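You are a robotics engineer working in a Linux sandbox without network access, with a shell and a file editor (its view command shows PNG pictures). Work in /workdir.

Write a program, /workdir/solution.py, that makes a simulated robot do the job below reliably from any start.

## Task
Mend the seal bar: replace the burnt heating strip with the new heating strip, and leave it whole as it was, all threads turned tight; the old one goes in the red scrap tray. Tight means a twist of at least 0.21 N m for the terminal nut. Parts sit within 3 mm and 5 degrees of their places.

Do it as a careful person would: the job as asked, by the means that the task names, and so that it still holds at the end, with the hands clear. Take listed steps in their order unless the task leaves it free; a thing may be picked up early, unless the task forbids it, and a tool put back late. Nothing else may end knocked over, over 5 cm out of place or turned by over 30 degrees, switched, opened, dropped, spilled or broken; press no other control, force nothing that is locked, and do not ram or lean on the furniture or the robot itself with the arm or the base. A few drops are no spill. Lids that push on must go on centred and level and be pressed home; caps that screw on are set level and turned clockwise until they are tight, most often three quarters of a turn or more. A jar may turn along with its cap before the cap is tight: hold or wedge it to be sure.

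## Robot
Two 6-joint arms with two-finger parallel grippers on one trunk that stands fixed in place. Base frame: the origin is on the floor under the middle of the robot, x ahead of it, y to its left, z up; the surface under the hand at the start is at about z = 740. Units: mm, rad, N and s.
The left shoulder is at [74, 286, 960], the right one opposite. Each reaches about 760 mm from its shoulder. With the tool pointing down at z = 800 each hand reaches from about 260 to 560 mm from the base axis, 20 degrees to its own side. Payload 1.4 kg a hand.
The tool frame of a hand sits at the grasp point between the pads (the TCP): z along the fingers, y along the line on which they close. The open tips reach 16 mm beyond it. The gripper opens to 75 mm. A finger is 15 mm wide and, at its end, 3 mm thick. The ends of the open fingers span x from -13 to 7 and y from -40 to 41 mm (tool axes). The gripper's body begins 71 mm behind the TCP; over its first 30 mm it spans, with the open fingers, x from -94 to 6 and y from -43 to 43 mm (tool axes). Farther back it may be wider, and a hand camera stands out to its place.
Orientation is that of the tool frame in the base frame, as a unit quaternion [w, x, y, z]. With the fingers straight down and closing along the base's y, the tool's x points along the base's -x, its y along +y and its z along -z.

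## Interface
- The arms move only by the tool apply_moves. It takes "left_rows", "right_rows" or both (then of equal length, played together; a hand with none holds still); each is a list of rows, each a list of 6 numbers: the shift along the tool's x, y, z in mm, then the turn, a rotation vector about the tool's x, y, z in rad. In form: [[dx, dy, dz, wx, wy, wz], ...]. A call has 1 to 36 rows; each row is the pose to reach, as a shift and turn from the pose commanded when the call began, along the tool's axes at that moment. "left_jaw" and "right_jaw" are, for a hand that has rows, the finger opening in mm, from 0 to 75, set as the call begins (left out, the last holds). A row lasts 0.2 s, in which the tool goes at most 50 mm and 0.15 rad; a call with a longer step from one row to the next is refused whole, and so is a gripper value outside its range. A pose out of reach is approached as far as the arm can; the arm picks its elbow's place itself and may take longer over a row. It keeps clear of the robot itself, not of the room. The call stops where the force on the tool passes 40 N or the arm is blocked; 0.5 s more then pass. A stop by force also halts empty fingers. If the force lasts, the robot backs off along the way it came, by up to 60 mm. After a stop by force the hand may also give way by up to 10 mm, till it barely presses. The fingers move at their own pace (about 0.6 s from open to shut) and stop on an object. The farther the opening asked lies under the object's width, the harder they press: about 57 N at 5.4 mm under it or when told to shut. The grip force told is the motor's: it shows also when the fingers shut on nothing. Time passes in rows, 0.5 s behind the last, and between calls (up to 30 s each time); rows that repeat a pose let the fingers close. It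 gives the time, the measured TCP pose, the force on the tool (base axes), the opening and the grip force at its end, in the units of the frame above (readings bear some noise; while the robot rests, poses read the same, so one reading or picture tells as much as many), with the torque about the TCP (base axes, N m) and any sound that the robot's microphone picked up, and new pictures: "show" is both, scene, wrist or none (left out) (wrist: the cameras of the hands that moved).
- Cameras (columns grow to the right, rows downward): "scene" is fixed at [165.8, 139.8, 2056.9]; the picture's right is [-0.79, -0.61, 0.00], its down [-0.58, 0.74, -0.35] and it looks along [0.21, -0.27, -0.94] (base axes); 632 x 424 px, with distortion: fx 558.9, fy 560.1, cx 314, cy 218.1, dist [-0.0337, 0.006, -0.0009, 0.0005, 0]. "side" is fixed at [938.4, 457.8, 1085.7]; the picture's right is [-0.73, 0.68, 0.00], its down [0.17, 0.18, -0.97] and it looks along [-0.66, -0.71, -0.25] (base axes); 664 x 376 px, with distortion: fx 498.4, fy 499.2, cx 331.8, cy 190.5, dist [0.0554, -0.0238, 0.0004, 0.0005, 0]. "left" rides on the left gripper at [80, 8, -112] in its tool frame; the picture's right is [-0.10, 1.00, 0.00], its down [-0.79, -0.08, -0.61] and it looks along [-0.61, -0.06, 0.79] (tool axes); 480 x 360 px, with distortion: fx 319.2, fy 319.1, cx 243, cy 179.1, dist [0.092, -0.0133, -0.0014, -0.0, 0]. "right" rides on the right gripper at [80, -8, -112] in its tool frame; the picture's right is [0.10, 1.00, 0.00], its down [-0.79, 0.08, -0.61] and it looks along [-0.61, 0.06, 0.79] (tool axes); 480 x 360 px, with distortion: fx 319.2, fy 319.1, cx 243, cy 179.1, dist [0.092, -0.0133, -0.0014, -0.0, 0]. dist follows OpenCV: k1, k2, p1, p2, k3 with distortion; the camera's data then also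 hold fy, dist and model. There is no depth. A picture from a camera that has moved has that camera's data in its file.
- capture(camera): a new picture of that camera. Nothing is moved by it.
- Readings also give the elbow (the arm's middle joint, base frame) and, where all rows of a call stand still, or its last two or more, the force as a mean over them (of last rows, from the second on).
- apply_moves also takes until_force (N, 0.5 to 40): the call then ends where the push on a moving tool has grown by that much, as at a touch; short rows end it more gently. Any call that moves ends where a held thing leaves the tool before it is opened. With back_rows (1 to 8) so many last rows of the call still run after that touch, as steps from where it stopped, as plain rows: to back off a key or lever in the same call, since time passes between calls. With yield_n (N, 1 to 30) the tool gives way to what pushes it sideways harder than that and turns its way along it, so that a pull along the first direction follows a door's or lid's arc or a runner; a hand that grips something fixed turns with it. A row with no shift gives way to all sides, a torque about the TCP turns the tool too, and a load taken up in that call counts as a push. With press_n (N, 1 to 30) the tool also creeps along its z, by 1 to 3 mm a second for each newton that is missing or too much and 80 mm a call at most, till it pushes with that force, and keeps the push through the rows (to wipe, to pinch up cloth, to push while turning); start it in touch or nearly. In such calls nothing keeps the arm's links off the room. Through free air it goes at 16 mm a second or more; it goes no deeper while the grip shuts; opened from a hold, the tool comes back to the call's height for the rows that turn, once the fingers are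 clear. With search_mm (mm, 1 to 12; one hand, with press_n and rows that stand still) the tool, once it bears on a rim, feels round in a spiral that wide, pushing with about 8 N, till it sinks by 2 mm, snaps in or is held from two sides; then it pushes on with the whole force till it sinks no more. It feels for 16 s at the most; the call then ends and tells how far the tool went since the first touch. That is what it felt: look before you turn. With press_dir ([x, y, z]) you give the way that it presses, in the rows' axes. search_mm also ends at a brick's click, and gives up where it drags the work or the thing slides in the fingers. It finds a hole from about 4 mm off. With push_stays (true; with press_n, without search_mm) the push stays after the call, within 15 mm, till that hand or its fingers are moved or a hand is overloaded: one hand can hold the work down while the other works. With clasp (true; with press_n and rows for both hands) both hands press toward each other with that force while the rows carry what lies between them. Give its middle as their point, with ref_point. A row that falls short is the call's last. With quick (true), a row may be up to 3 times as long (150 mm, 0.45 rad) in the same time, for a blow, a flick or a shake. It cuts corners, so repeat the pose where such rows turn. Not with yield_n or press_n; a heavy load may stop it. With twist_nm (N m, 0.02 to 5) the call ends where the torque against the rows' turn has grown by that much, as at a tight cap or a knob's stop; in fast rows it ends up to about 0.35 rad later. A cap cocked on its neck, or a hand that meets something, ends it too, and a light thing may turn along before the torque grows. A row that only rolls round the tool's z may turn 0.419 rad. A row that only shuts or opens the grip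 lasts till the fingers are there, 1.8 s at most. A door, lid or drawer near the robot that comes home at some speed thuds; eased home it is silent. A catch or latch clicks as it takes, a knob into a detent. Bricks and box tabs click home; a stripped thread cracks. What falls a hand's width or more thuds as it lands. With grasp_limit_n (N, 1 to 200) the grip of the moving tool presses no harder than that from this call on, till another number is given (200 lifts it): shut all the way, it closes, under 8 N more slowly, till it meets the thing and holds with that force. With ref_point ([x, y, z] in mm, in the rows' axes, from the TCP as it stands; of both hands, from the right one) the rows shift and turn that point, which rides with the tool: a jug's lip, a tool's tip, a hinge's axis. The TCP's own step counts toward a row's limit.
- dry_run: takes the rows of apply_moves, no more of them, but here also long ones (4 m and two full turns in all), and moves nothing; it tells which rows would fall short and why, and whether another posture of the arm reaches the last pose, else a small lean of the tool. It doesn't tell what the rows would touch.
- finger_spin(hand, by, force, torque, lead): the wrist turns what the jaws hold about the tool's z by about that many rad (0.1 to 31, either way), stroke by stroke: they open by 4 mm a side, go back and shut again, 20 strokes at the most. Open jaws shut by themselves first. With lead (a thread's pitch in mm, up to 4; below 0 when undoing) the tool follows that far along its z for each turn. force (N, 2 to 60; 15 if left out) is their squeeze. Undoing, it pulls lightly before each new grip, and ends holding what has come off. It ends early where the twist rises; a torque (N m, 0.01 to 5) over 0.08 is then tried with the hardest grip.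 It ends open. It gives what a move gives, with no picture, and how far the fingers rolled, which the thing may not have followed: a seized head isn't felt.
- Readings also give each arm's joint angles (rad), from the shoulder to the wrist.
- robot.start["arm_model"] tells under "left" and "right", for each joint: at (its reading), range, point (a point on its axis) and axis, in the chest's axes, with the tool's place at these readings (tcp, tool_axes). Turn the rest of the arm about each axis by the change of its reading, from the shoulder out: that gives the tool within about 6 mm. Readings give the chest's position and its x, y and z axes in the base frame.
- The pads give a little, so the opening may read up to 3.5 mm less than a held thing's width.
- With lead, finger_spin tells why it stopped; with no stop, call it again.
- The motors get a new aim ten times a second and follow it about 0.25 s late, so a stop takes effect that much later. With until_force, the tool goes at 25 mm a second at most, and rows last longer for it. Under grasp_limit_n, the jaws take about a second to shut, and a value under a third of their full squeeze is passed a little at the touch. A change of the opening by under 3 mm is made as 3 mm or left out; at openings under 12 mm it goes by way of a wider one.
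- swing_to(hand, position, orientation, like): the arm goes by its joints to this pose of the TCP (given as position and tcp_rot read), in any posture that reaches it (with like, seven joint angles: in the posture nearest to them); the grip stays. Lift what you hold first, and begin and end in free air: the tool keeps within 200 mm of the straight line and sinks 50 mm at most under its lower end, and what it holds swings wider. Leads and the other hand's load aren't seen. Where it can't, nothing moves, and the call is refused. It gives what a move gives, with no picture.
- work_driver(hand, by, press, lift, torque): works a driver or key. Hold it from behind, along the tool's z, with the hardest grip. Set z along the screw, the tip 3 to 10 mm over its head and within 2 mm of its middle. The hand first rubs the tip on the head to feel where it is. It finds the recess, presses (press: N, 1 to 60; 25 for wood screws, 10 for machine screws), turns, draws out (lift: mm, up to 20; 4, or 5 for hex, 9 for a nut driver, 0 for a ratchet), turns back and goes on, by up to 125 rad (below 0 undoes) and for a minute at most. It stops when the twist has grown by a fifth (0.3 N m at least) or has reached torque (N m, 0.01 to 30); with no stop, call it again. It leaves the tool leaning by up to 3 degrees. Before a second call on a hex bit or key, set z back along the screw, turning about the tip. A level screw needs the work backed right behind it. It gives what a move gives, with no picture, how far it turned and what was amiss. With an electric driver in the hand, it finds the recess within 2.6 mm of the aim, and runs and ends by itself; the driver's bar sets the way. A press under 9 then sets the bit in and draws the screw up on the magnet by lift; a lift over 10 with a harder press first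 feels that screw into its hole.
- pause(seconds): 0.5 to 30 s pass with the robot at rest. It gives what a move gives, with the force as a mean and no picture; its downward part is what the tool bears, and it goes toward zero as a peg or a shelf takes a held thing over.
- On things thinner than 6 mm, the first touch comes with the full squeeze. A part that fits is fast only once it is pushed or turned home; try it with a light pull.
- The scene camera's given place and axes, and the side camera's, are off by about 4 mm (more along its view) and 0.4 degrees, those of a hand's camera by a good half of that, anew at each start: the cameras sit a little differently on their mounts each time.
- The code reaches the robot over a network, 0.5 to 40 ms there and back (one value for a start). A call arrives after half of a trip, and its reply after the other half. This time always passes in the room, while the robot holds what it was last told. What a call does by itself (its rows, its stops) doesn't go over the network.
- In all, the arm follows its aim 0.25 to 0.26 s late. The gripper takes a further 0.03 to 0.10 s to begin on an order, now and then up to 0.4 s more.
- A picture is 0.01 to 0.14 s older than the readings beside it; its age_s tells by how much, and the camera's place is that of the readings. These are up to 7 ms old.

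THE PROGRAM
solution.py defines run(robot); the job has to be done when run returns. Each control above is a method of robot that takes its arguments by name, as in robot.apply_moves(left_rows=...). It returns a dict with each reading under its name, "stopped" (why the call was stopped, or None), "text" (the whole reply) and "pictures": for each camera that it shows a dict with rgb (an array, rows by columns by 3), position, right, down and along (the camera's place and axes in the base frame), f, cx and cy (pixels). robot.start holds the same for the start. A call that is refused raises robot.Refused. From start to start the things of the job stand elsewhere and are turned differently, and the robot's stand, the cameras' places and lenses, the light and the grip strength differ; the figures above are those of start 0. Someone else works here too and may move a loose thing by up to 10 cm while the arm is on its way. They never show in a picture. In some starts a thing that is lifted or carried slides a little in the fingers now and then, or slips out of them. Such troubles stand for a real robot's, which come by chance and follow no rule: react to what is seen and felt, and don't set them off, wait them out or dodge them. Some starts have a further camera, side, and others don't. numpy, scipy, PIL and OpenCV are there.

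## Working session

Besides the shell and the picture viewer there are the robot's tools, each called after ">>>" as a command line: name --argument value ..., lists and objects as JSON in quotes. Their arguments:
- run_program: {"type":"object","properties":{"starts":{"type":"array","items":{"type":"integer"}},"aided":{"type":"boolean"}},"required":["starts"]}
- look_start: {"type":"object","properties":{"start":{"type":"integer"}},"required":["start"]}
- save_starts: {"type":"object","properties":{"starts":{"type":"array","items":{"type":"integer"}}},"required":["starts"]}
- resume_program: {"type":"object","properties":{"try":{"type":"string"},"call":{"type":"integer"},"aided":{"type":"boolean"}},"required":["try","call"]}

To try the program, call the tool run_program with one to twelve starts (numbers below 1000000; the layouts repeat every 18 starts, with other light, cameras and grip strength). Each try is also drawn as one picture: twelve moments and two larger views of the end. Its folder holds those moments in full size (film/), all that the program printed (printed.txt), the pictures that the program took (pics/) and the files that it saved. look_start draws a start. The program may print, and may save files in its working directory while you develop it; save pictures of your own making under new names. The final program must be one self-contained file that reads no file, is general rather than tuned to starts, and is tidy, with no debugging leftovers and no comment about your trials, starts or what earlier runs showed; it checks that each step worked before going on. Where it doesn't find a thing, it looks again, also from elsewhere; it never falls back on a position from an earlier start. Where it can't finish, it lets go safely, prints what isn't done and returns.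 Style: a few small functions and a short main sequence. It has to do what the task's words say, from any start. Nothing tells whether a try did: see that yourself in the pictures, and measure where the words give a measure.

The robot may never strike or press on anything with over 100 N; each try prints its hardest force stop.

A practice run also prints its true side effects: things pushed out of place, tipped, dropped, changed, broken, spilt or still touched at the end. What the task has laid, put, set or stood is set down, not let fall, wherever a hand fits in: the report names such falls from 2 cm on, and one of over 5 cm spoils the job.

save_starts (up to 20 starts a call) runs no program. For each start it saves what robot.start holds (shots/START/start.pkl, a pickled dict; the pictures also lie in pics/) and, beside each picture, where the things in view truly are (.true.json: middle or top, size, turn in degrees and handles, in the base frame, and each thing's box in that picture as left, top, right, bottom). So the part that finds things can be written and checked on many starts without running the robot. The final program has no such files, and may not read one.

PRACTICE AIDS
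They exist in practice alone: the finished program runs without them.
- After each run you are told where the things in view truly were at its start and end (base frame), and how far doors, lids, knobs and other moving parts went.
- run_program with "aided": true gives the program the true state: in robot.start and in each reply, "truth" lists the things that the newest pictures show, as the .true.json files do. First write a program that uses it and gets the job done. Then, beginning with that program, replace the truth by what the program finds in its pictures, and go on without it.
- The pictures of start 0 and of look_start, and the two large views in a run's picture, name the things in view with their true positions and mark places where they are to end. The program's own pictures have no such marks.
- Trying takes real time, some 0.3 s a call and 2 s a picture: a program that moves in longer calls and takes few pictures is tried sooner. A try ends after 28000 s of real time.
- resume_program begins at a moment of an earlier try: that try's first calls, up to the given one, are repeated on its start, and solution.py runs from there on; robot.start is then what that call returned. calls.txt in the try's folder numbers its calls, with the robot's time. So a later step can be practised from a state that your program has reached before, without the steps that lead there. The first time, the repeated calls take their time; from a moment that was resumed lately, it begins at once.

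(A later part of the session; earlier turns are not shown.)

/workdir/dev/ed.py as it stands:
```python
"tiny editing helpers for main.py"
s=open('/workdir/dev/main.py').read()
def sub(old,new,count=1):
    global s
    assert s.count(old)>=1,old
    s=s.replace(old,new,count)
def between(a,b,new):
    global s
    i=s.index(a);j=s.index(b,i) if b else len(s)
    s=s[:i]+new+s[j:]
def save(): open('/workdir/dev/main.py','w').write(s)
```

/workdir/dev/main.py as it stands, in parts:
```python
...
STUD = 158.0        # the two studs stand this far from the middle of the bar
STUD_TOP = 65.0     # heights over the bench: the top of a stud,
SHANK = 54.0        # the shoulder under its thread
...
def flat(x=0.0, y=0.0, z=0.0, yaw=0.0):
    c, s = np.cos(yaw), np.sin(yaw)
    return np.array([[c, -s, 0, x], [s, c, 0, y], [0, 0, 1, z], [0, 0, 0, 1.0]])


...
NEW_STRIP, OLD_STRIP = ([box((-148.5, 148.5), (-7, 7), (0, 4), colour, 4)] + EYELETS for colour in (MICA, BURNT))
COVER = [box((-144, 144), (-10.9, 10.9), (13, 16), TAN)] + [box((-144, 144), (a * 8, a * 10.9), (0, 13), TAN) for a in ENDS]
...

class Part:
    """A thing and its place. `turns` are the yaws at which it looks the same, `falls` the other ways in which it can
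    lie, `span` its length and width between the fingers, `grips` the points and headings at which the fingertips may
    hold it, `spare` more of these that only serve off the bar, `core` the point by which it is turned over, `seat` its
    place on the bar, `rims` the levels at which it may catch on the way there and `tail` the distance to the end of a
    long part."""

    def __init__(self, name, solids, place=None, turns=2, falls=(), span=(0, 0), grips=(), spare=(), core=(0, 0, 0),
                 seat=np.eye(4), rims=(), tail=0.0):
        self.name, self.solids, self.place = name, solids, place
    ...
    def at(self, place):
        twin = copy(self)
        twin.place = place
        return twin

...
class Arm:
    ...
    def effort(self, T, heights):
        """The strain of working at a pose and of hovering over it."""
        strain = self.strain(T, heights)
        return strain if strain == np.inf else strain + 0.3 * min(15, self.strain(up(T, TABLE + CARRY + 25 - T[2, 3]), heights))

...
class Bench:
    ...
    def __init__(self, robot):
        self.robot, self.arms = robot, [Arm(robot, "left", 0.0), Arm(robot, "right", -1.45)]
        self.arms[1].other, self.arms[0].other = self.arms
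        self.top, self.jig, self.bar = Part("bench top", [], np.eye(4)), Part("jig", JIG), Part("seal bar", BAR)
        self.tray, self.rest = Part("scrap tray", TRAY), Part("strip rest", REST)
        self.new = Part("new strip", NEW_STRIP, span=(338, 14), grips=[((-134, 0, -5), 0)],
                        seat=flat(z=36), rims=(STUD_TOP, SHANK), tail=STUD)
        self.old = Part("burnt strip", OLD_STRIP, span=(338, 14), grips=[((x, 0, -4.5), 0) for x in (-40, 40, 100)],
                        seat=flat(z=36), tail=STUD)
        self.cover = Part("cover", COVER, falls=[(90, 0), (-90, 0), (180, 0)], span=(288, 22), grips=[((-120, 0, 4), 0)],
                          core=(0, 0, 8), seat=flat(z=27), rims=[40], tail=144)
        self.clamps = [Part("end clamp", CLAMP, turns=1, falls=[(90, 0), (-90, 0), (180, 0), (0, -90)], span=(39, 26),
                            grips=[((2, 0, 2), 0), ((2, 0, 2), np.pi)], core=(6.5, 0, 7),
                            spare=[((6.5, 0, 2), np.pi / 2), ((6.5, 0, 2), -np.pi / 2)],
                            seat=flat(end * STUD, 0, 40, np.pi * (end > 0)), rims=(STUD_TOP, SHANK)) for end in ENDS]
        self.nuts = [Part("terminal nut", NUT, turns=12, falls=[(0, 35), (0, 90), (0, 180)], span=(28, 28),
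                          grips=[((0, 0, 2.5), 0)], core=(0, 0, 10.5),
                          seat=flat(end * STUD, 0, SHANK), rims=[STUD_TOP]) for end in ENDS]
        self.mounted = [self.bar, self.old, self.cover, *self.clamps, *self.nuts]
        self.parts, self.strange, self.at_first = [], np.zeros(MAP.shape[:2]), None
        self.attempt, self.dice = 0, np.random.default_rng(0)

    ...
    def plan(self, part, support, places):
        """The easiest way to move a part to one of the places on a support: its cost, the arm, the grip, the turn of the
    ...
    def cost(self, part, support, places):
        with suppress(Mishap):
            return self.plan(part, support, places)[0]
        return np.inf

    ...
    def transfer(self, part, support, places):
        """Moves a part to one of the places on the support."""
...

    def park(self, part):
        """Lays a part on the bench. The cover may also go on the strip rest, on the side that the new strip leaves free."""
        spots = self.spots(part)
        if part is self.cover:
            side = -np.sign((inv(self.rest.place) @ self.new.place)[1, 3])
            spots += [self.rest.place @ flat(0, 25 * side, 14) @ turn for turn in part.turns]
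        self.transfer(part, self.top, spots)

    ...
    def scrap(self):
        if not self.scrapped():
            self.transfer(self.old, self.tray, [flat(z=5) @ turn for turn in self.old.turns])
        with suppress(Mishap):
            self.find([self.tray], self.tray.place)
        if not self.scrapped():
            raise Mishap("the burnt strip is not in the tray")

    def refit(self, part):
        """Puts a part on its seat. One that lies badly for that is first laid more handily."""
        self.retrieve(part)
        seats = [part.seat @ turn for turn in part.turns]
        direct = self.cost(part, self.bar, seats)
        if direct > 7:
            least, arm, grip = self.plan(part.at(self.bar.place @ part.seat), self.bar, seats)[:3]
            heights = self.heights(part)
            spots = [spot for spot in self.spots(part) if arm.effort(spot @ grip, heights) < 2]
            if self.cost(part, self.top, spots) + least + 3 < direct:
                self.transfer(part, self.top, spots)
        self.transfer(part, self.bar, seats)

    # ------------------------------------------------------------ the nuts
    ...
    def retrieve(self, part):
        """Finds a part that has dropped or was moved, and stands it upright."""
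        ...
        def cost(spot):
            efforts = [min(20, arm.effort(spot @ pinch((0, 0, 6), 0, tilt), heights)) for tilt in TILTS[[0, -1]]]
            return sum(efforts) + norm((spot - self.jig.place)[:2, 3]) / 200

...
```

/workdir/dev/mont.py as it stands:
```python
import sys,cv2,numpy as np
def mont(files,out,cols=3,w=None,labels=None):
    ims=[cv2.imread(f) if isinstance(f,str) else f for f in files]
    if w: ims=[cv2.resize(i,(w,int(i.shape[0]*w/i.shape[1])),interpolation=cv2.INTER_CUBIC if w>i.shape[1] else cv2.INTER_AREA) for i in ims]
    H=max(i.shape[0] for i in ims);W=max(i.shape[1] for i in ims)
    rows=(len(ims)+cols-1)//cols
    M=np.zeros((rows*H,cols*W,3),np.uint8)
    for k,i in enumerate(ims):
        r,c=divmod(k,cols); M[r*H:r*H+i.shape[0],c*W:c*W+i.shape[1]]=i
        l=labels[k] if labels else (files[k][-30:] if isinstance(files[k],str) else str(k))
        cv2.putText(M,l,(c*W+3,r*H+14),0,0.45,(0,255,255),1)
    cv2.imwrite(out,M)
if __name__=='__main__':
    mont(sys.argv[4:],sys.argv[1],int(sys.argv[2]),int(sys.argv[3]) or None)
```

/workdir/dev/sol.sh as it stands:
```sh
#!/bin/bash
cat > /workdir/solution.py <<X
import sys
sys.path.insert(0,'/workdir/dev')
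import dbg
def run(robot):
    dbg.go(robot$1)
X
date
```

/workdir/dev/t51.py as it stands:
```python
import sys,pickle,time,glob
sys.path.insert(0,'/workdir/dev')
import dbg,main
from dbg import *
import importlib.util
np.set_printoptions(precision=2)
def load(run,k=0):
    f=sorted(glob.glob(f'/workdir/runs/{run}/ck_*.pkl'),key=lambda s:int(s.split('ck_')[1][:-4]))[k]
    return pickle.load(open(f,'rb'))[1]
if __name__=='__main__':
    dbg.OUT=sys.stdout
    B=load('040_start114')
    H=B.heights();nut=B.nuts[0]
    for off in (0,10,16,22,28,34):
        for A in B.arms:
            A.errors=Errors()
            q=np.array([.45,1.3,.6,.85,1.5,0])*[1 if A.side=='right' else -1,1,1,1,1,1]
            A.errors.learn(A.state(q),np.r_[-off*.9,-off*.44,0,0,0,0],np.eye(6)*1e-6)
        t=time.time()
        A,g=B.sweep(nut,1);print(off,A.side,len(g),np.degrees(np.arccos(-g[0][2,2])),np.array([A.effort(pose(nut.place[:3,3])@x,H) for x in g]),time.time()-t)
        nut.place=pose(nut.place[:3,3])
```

```bash
cd /workdir && ls runs/055_start905/film runs/055_start905/pics | head -40 | tr '\n' ' '; cat > dev/t85.py <<'E'
"first against last scene picture of each run"
import sys,glob,cv2,numpy as np,os
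tiles=[]
for d in sorted(glob.glob(f'/workdir/runs/{sys.argv[1]}_*')):
    fs=sorted(glob.glob(d+'/film/*.png')+glob.glob(d+'/film/*.jpg'))
    fs=[f for f in fs if cv2.imread(f).shape==cv2.imread(fs[0]).shape]
    a,b=cv2.imread(fs[0],0),cv2.imread(fs[min(11,len(fs)-1)],0)
    im=cv2.resize(np.dstack([a,a,b]),(480,int(480*a.shape[0]/a.shape[1])),interpolation=cv2.INTER_AREA)
    cv2.putText(im,os.path.basename(d),(5,15),0,.5,(0,255,255),1);tiles.append(im)
h=max(t.shape[0] for t in tiles);tiles=[np.pad(t,((0,h-t.shape[0]),(0,0),(0,0))) for t in tiles]
while len(tiles)%4: tiles.append(tiles[0]*0)
cv2.imwrite('/workdir/view/ends.jpg',np.vstack([np.hstack(tiles[i:i+4]) for i in range(0,len(tiles),4)]))
E
python dev/t85.py 055
```

```text
runs/055_start905/film: 00_0s.png 01_32s.png 02_82s.png 03_119s.png 04_176s.png 05_224s.png 06_322s.png 07_404s.png 08_560s.png 09_636s.png 10_733s.png 11_798s.png  runs/055_start905/pics: 000_left.json 000_left.png 000_right.json 000_right.png 000_scene.json 000_scene.png 000_side.json 000_side.png 003_scene.json 003_scene.png 006_scene.json 006_scene.png 009_scene.json 009_scene.png 013_left.json 013_left.png 016_left.json 016_left.png 018_left.json 018_left.png 021_left.json 021_left.png 023_left.json 023_left.png 078_left.json 
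```

View /workdir/view/ends.jpg

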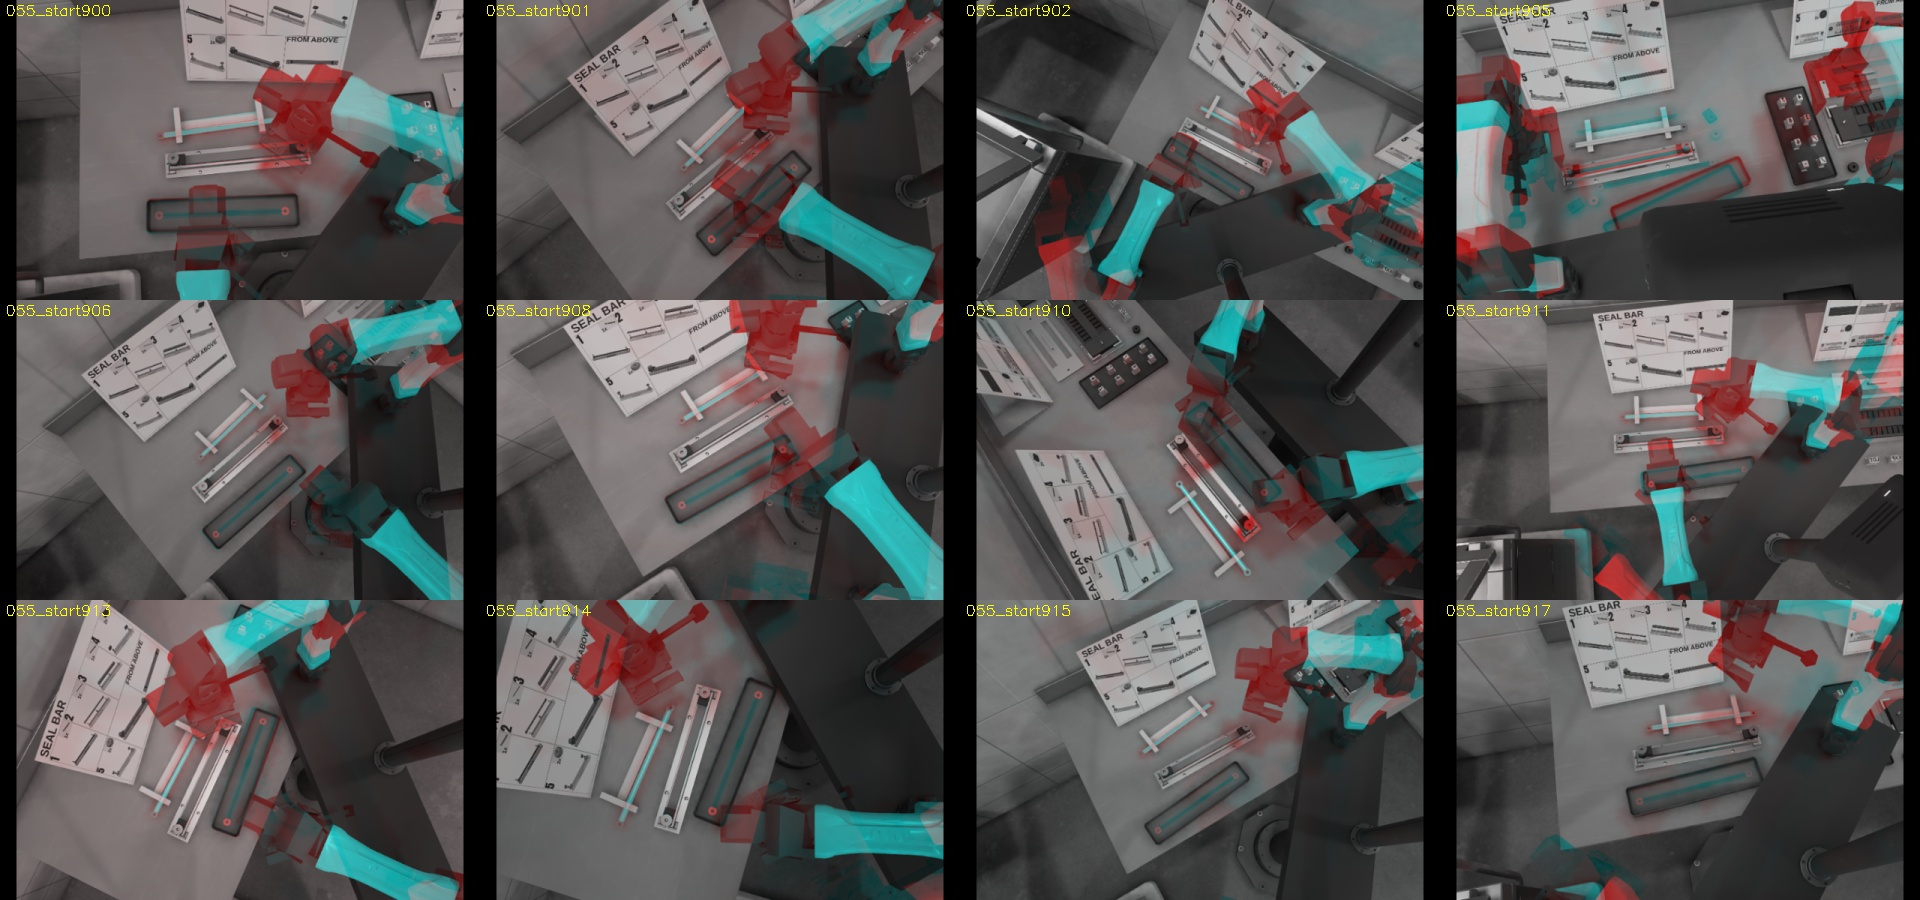

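```bash
cd /workdir && ls runs/055_start905/pics/*.png | sed 's/.*\///' | tr '\n' ' '; echo; sed -n '195,260p' runs/055_start905/calls.txt | cut -c1-150
```

```text
000_left.png 000_right.png 000_scene.png 000_side.png 003_scene.png 006_scene.png 009_scene.png 013_left.png 016_left.png 018_left.png 021_left.png 023_left.png 078_left.png 080_left.png 082_left.png 087_left.png 090_left.png 095_left.png 101_right.png 104_right.png 106_right.png 108_right.png 110_right.png 157_right.png 160_right.png 162_right.png 166_right.png 169_right.png 175_right.png 180_left.png 182_left.png 187_left.png 190_left.png 195_left.png 200_right.png 203_right.png 207_right.png 210_right.png 215_right.png 218_right.png 220_right.png 225_right.png 228_right.png 233_right.png 238_left.png 240_left.png 245_left.png 249_scene.png 252_right.png 254_right.png 256_right.png 258_right.png 265_scene.png 268_left.png 270_left.png 272_left.png 274_left.png 276_left.png 281_right.png 283_right.png 285_right.png 291_scene.png 294_left.png 296_left.png 300_right.png 302_right.png 309_scene.png 312_right.png 315_right.png 317_right.png 322_right.png 324_right.png 331_scene.png 334_right.png 336_right.png 340_left.png 342_left.png 348_scene.png 351_left.png 354_left.png 356_left.png 358_left.png 
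195 542.7 s apply_moves
196 544.2 s apply_moves
197 544.2 s capture
198 546.8 s apply_moves
199 552.0 s apply_moves
200 553.8 s apply_moves
201 556.6 s apply_moves
202 556.6 s capture
203 558.5 s apply_moves
204 558.5 s capture
205 560.5 s apply_moves
206 561.4 s apply_moves
207 563.5 s apply_moves
208 563.5 s capture
209 566.4 s apply_moves
210 567.5 s apply_moves
211 571.0 s apply_moves
212 571.0 s capture
213 579.8 s apply_moves
214 581.5 s apply_moves
215 581.5 s capture
216 584.0 s apply_moves
217 584.1 s capture
218 588.8 s apply_moves
219 588.8 s capture
220 590.8 s apply_moves
221 590.9 s capture
222 593.5 s apply_moves
223 594.5 s apply_moves
224 595.6 s apply_moves
225 597.1 s apply_moves
226 602.7 s apply_moves
227 602.7 s capture
228 608.7 s apply_moves
229 610.7 s apply_moves
230 610.7 s capture
231 613.0 s apply_moves
232 613.0 s capture
233 616.2 s apply_moves
234 616.2 s capture
235 620.3 s apply_moves
236 620.3 s capture
237 624.3 s apply_moves
238 624.3 s capture
239 630.0 s apply_moves
240 634.2 s apply_moves
241 636.2 s apply_moves
242 636.2 s capture
243 639.9 s apply_moves
244 639.9 s capture
245 642.1 s apply_moves
246 642.1 s capture
247 644.4 s apply_moves
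248 645.4 s apply_moves
249 646.3 s apply_moves
250 647.8 s apply_moves
251 653.0 s apply_moves
252 653.0 s capture
253 659.2 s apply_moves
254 661.2 s apply_moves
255 661.2 s capture
256 665.4 s apply_moves
257 665.4 s capture
258 669.5 s apply_moves
259 674.0 s apply_moves
260 676.6 s apply_moves
```

```bash
cd /workdir/runs/055_start905/pics && python /workdir/dev/mont.py /workdir/view/a.jpg 4 480 245_left.png 249_scene.png 252_right.png 254_right.png 256_right.png 258_right.png 265_scene.png 276_left.png 285_right.png 302_right.png 324_right.png 358_left.png
```

```text
(no output)
```

View /workdir/view/a.jpg

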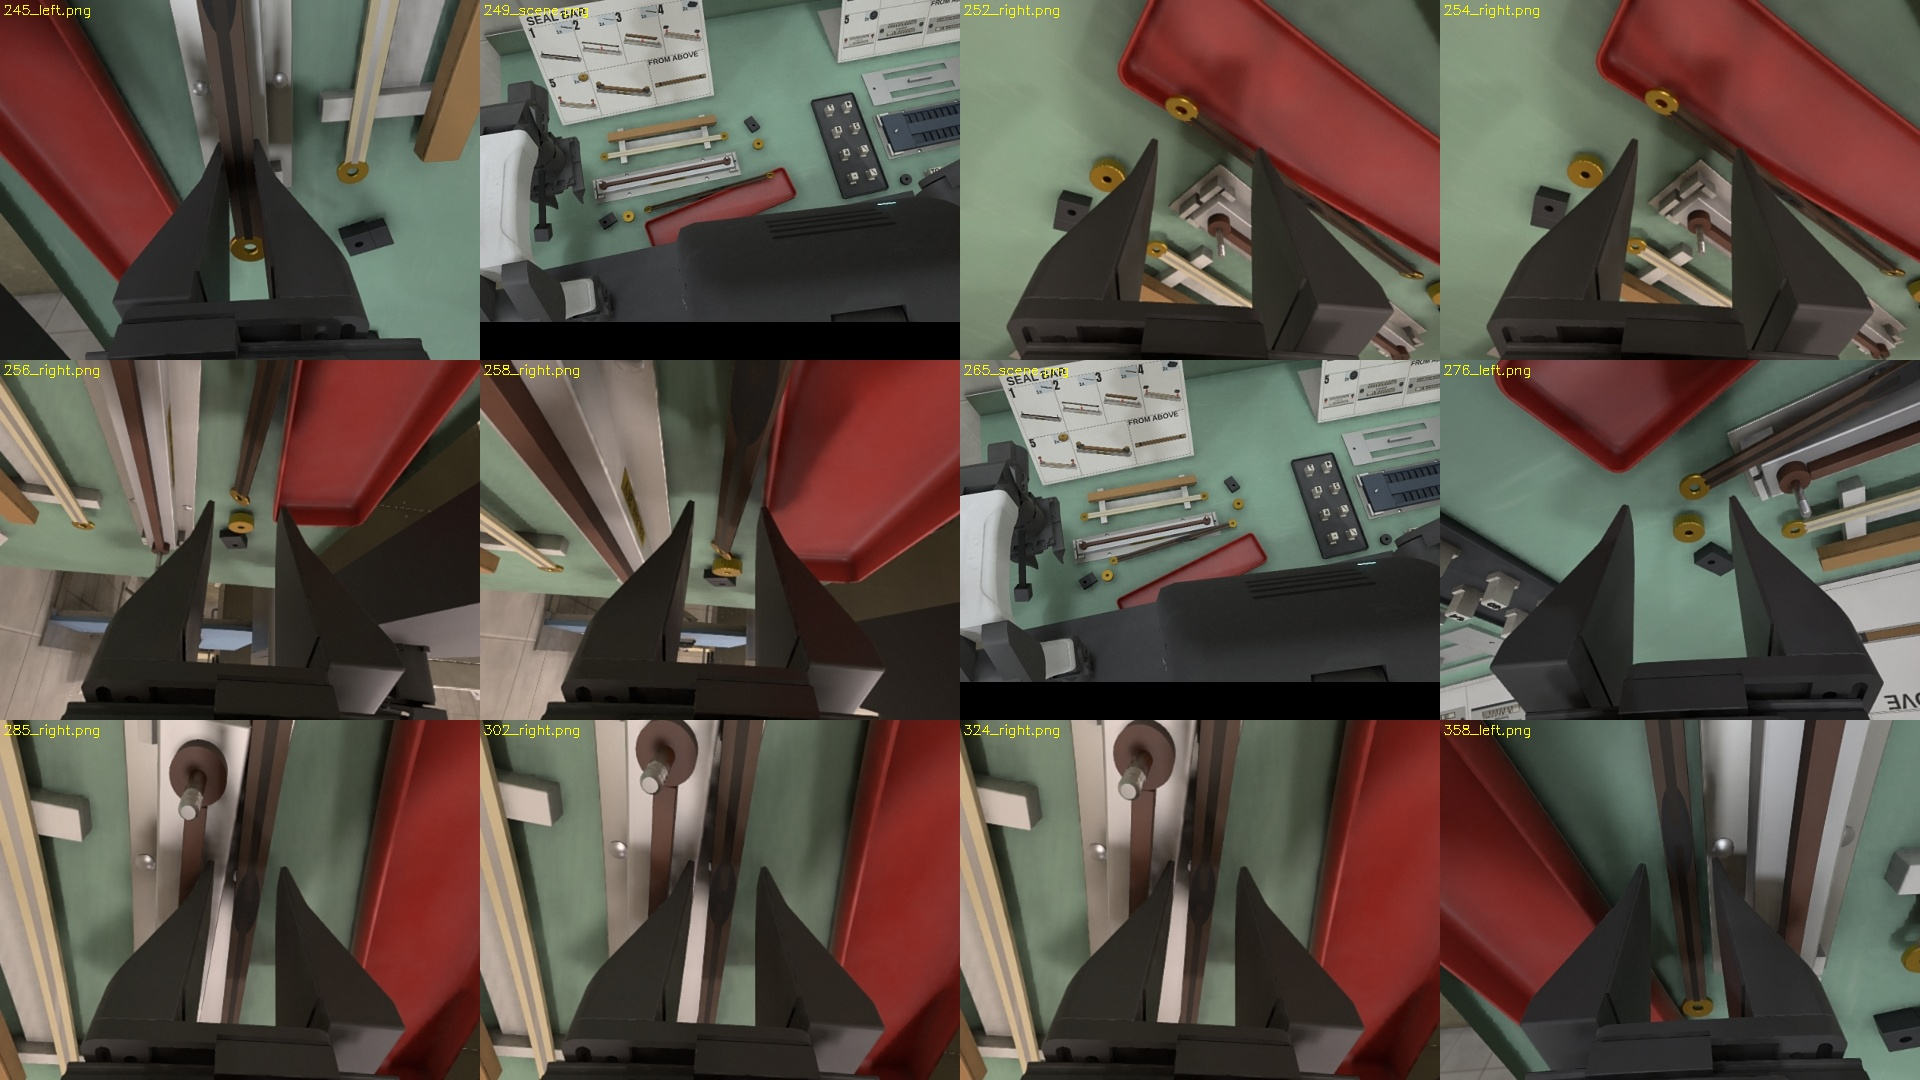

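```bash
cd /workdir/runs && for r in 0*; do if [ -f $r/dbg.txt ]; then awk -v r=$r '/^STEP/{k=$2} /DROP/{d=1} /MISHAP.*(left the tool|has left the fingers)/{print r,"step",k,$2,$6,$NF, d?"(after injected)":""}' $r/dbg.txt; else grep -E "left the tool|has left" $r/printed.txt 2>/dev/null | cut -c1-40 | sed "s/^/$r /"; fi; done | tail -60; ls -d 0* | wc -l; cat ../dev/t68.py
```

```text
031_start51 step 4 128 3 move<goto<put<transfer<park 
037_start65 step 8 198 6 move<rise<take 
037_start78 step 13 330 7 move<rise<take 
037_start78 step 15 444 8 move<rise<take 
037_start82 step 8 198 8 move<rise<take 
039_start113 stopped in row 7 (left hand): the held t
041_start12 step 2 83 10 move<rise<take (after injected)
041_start12 step 2 124 6 move<rise<take (after injected)
042_start0 step 1 50 9 move<stroke<unscrew 
042_start0 step 1 64 12 move<stroke<unscrew 
042_start0 step 1 81 12 move<stroke<unscrew 
042_start0 step 1 93 8 move<stroke<unscrew 
042_start1 step 7 230 6 move<take (after injected)
043_start108 step 1 61 7 move<goto<put 
043_start108 step 1 256 8 move<rise<take 
043_start112 step 11 612 6 move<rise<take (after injected)
043_start112 step 12 716 11 move<stroke<unscrew (after injected)
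043_start112 step 12 728 10 move<stroke<unscrew (after injected)
043_start112 step 13 823 5 move<take (after injected)
043_start117 step 4 253 10 move<goto<put (after injected)
043_start123 step 1 69 5 move<goto<put 
043_start132 step 1 103 1 move<goto<put 
044_start143 step 13 373 6 move<rise<take 
044_start145 step 1 64 5 move<rise<take 
044_start154 step 1 87 5 move<goto<put 
047_start4504 step 3 139 5 move<rise<take 
047_start9009 step 11 323 7 move<rise<take 
048_start20000 step 1 66 4 move<goto<put 
048_start20000 step 1 259 9 move<rise<take 
048_start20000 step 5 391 4 move<goto<put 
048_start20004 step 1 95 5 move<goto<put 
049_start218 stopped in row 5 (left hand): the held t
049_start218 stopped in row 6 (right hand): the held 
049_start368 stopped in row 8 (right hand): the held 
052_start425 step 13 428 5 move<rise<take 
053_start509 step 5 191 7 move<rise<take 
053_start509 step 7 241 1 move<goto<thread 
053_start514 step 2 132 5 move<rise<take 
054_start549 step 7 218 11 move<rise<take 
055_start905 stopped in row 5 (left hand): the held t
055_start908 stopped in row 6 (right hand): the held 
055_start908 stopped in row 8 (right hand): the held 
224
from t51 import *
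import os
from multiprocessing import Pool
dbg.OUT=open('/dev/null','w');dbg.R=type('X',(),dict(n=0))
def ck(run,k):
    for f in glob.glob(f'/workdir/runs/{run}/ck_*.pkl'):
        kk,B=pickle.load(open(f,'rb'))
        if kk==k: return refresh(B)
def two(run):
    B=ck(run,1);B.arms=ck(run,9).arms;rng=np.random.default_rng(1)
    def transfer(part,support,places):
        H=B.heights(part);c,A,g,turn,k=B.plan(part,support,places);T=part.place@turn@g;t=A.effort(T,H)+B.crowding(part,T)
        part.place=support.place@places[k];B.mounted=[p for p in B.mounted if p is not part]
        info.append((c,t,'%s%s%.0f:%.1f'%(A.side[0],'x'*int(abs(g[0,1])>.5),np.degrees(np.arcsin(-g[2,0])),c)))
    info=[];B.transfer=transfer
    for p in B.nuts+B.clamps+[B.cover]: B.park(p)
    B.old.place=B.tray.place
    B.refit(B.new);B.refit(B.cover)
    out=[run+' '+' '.join(i[2] for i in info)]
    for part in B.clamps+B.nuts:
        home=part.place;res=[];bad=[]
        H=B.heights(part);free=distance_transform_edt(H>TABLE)*CELL<12
        for t in range(200):
            a=rng.uniform(0,6.3);d=rng.uniform(50,100)*(t>0)
            P=flat(d*np.cos(a),d*np.sin(a))@home@flat(yaw=rng.uniform(-.5,.5)*(t>0))
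            if not all(free[cell_of(p)] for p in carry(P,[(0,0,0),(10,0,0)])): continue
            part.place=P;info=[]
            try:
                B.refit(part);res.append('%d'%min(9,info[0][1])+'r'*(len(info)>1))
                if info[0][0]>8: bad.append('(%d %d %d)'%(*P[:2,3],yaw_of(P))+'>'.join(i[2] for i in info))
            except Mishap: res.append('X');bad.append('(%d %d %d)X'%(*P[:2,3],yaw_of(P)))
            if len(res)>=(12 if part in B.clamps else 5): break
        out.append('  %s %s %4.0f %s %s'%(part.name[-4:],home[:2,3].round(),yaw_of(home),''.join(res),' '.join(bad)))
        part.place=B.bar.place@part.seat;B.mounted.append(part)
    return '\n'.join(out)
if __name__=='__main__':
    with Pool(2) as p:
        for o in p.imap(two,[os.path.basename(d) for d in sorted(glob.glob('/workdir/runs/%s_*'%sys.argv[1]))]): print(o,flush=True)
```

```bash
cd /workdir/dev && cp main.py main_055.py && python - <<'E'
from ed import *
sub('''        self.new = Part("new strip", NEW_STRIP, span=(338, 14), grips=[((-134, 0, -5), 0)],
                        seat=flat(z=36), rims=(STUD_TOP, SHANK), tail=STUD)
        self.old = Part("burnt strip", OLD_STRIP, span=(338, 14), grips=[((x, 0, -4.5), 0) for x in (-40, 40, 100)],
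                        seat=flat(z=36), tail=STUD)
        self.cover = Part("cover", COVER, falls=[(90, 0), (-90, 0), (180, 0)], span=(288, 22), grips=[((-120, 0, 4), 0)],
                          core=(0, 0, 8), seat=flat(z=27), rims=[40], tail=144)
''','''        self.new = Part("new strip", NEW_STRIP, span=(338, 14), grips=lengthwise([-134], -5),
                        spare=lengthwise([-50, 50, 134], -5), seat=flat(z=36), rims=(STUD_TOP, SHANK), tail=STUD)
        self.old = Part("burnt strip", OLD_STRIP, span=(338, 14), grips=lengthwise([-40, 40, 100], -4.5),
                        spare=lengthwise([-134, 134], -4.5), seat=flat(z=36), tail=STUD)
        self.cover = Part("cover", COVER, falls=[(90, 0), (-90, 0), (180, 0)], span=(288, 22), grips=lengthwise([-120], 4),
                          spare=lengthwise([-40, 40, 120], 4), core=(0, 0, 8), seat=flat(z=27), rims=[40], tail=144)
''')
sub('''class Part:
    """A thing''','''def lengthwise(xs, z):
    """Grips at some points along a long part."""
    return [((x, 0, z), 0) for x in xs]


class Part:
    """A thing''')
sub('''            self.transfer(self.old, self.tray, [flat(z=5) @ turn for turn in self.old.turns])
''','''            self.deliver(self.old, self.tray, flat(z=5))
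''')
sub('''    def refit(self, part):
        """Puts a part on its seat. One that lies badly for that is first laid more handily."""
        self.retrieve(part)
        seats = [part.seat @ turn for turn in part.turns]
        direct = self.cost(part, self.bar, seats)
        if direct > 7:
            least, arm, grip = self.plan(part.at(self.bar.place @ part.seat), self.bar, seats)[:3]
            heights = self.heights(part)
            spots = [spot for spot in self.spots(part) if arm.effort(spot @ grip, heights) < 2]
            if self.cost(part, self.top, spots) + least + 3 < direct:
                self.transfer(part, self.top, spots)
        self.transfer(part, self.bar, seats)
''','''    def refit(self, part):
        self.deliver(part, self.bar, part.seat)
''')
sub('''    def park(self, part):''','''    def deliver(self, part, support, place):
        """Moves a part to a place on the support. One that lies badly for that is first laid more handily."""
        self.retrieve(part)
        places = [place @ turn for turn in part.turns]
        direct = self.cost(part, support, places)
        if direct > 7:
            least, arm, grip = self.plan(part.at(support.place @ place), support, places)[:3]
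            heights = self.heights(part)
            spots = [spot for spot in self.spots(part) if arm.effort(spot @ grip, heights) < 2]
            if self.cost(part, self.top, spots) + least + 3 < direct:
                self.transfer(part, self.top, spots)
        self.transfer(part, support, places)

    def park(self, part):''')
save()
E
./sol.sh ",drops=(5,6,7,8),carried=0.45,until=9"
```

```text
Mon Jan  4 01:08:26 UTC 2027
```

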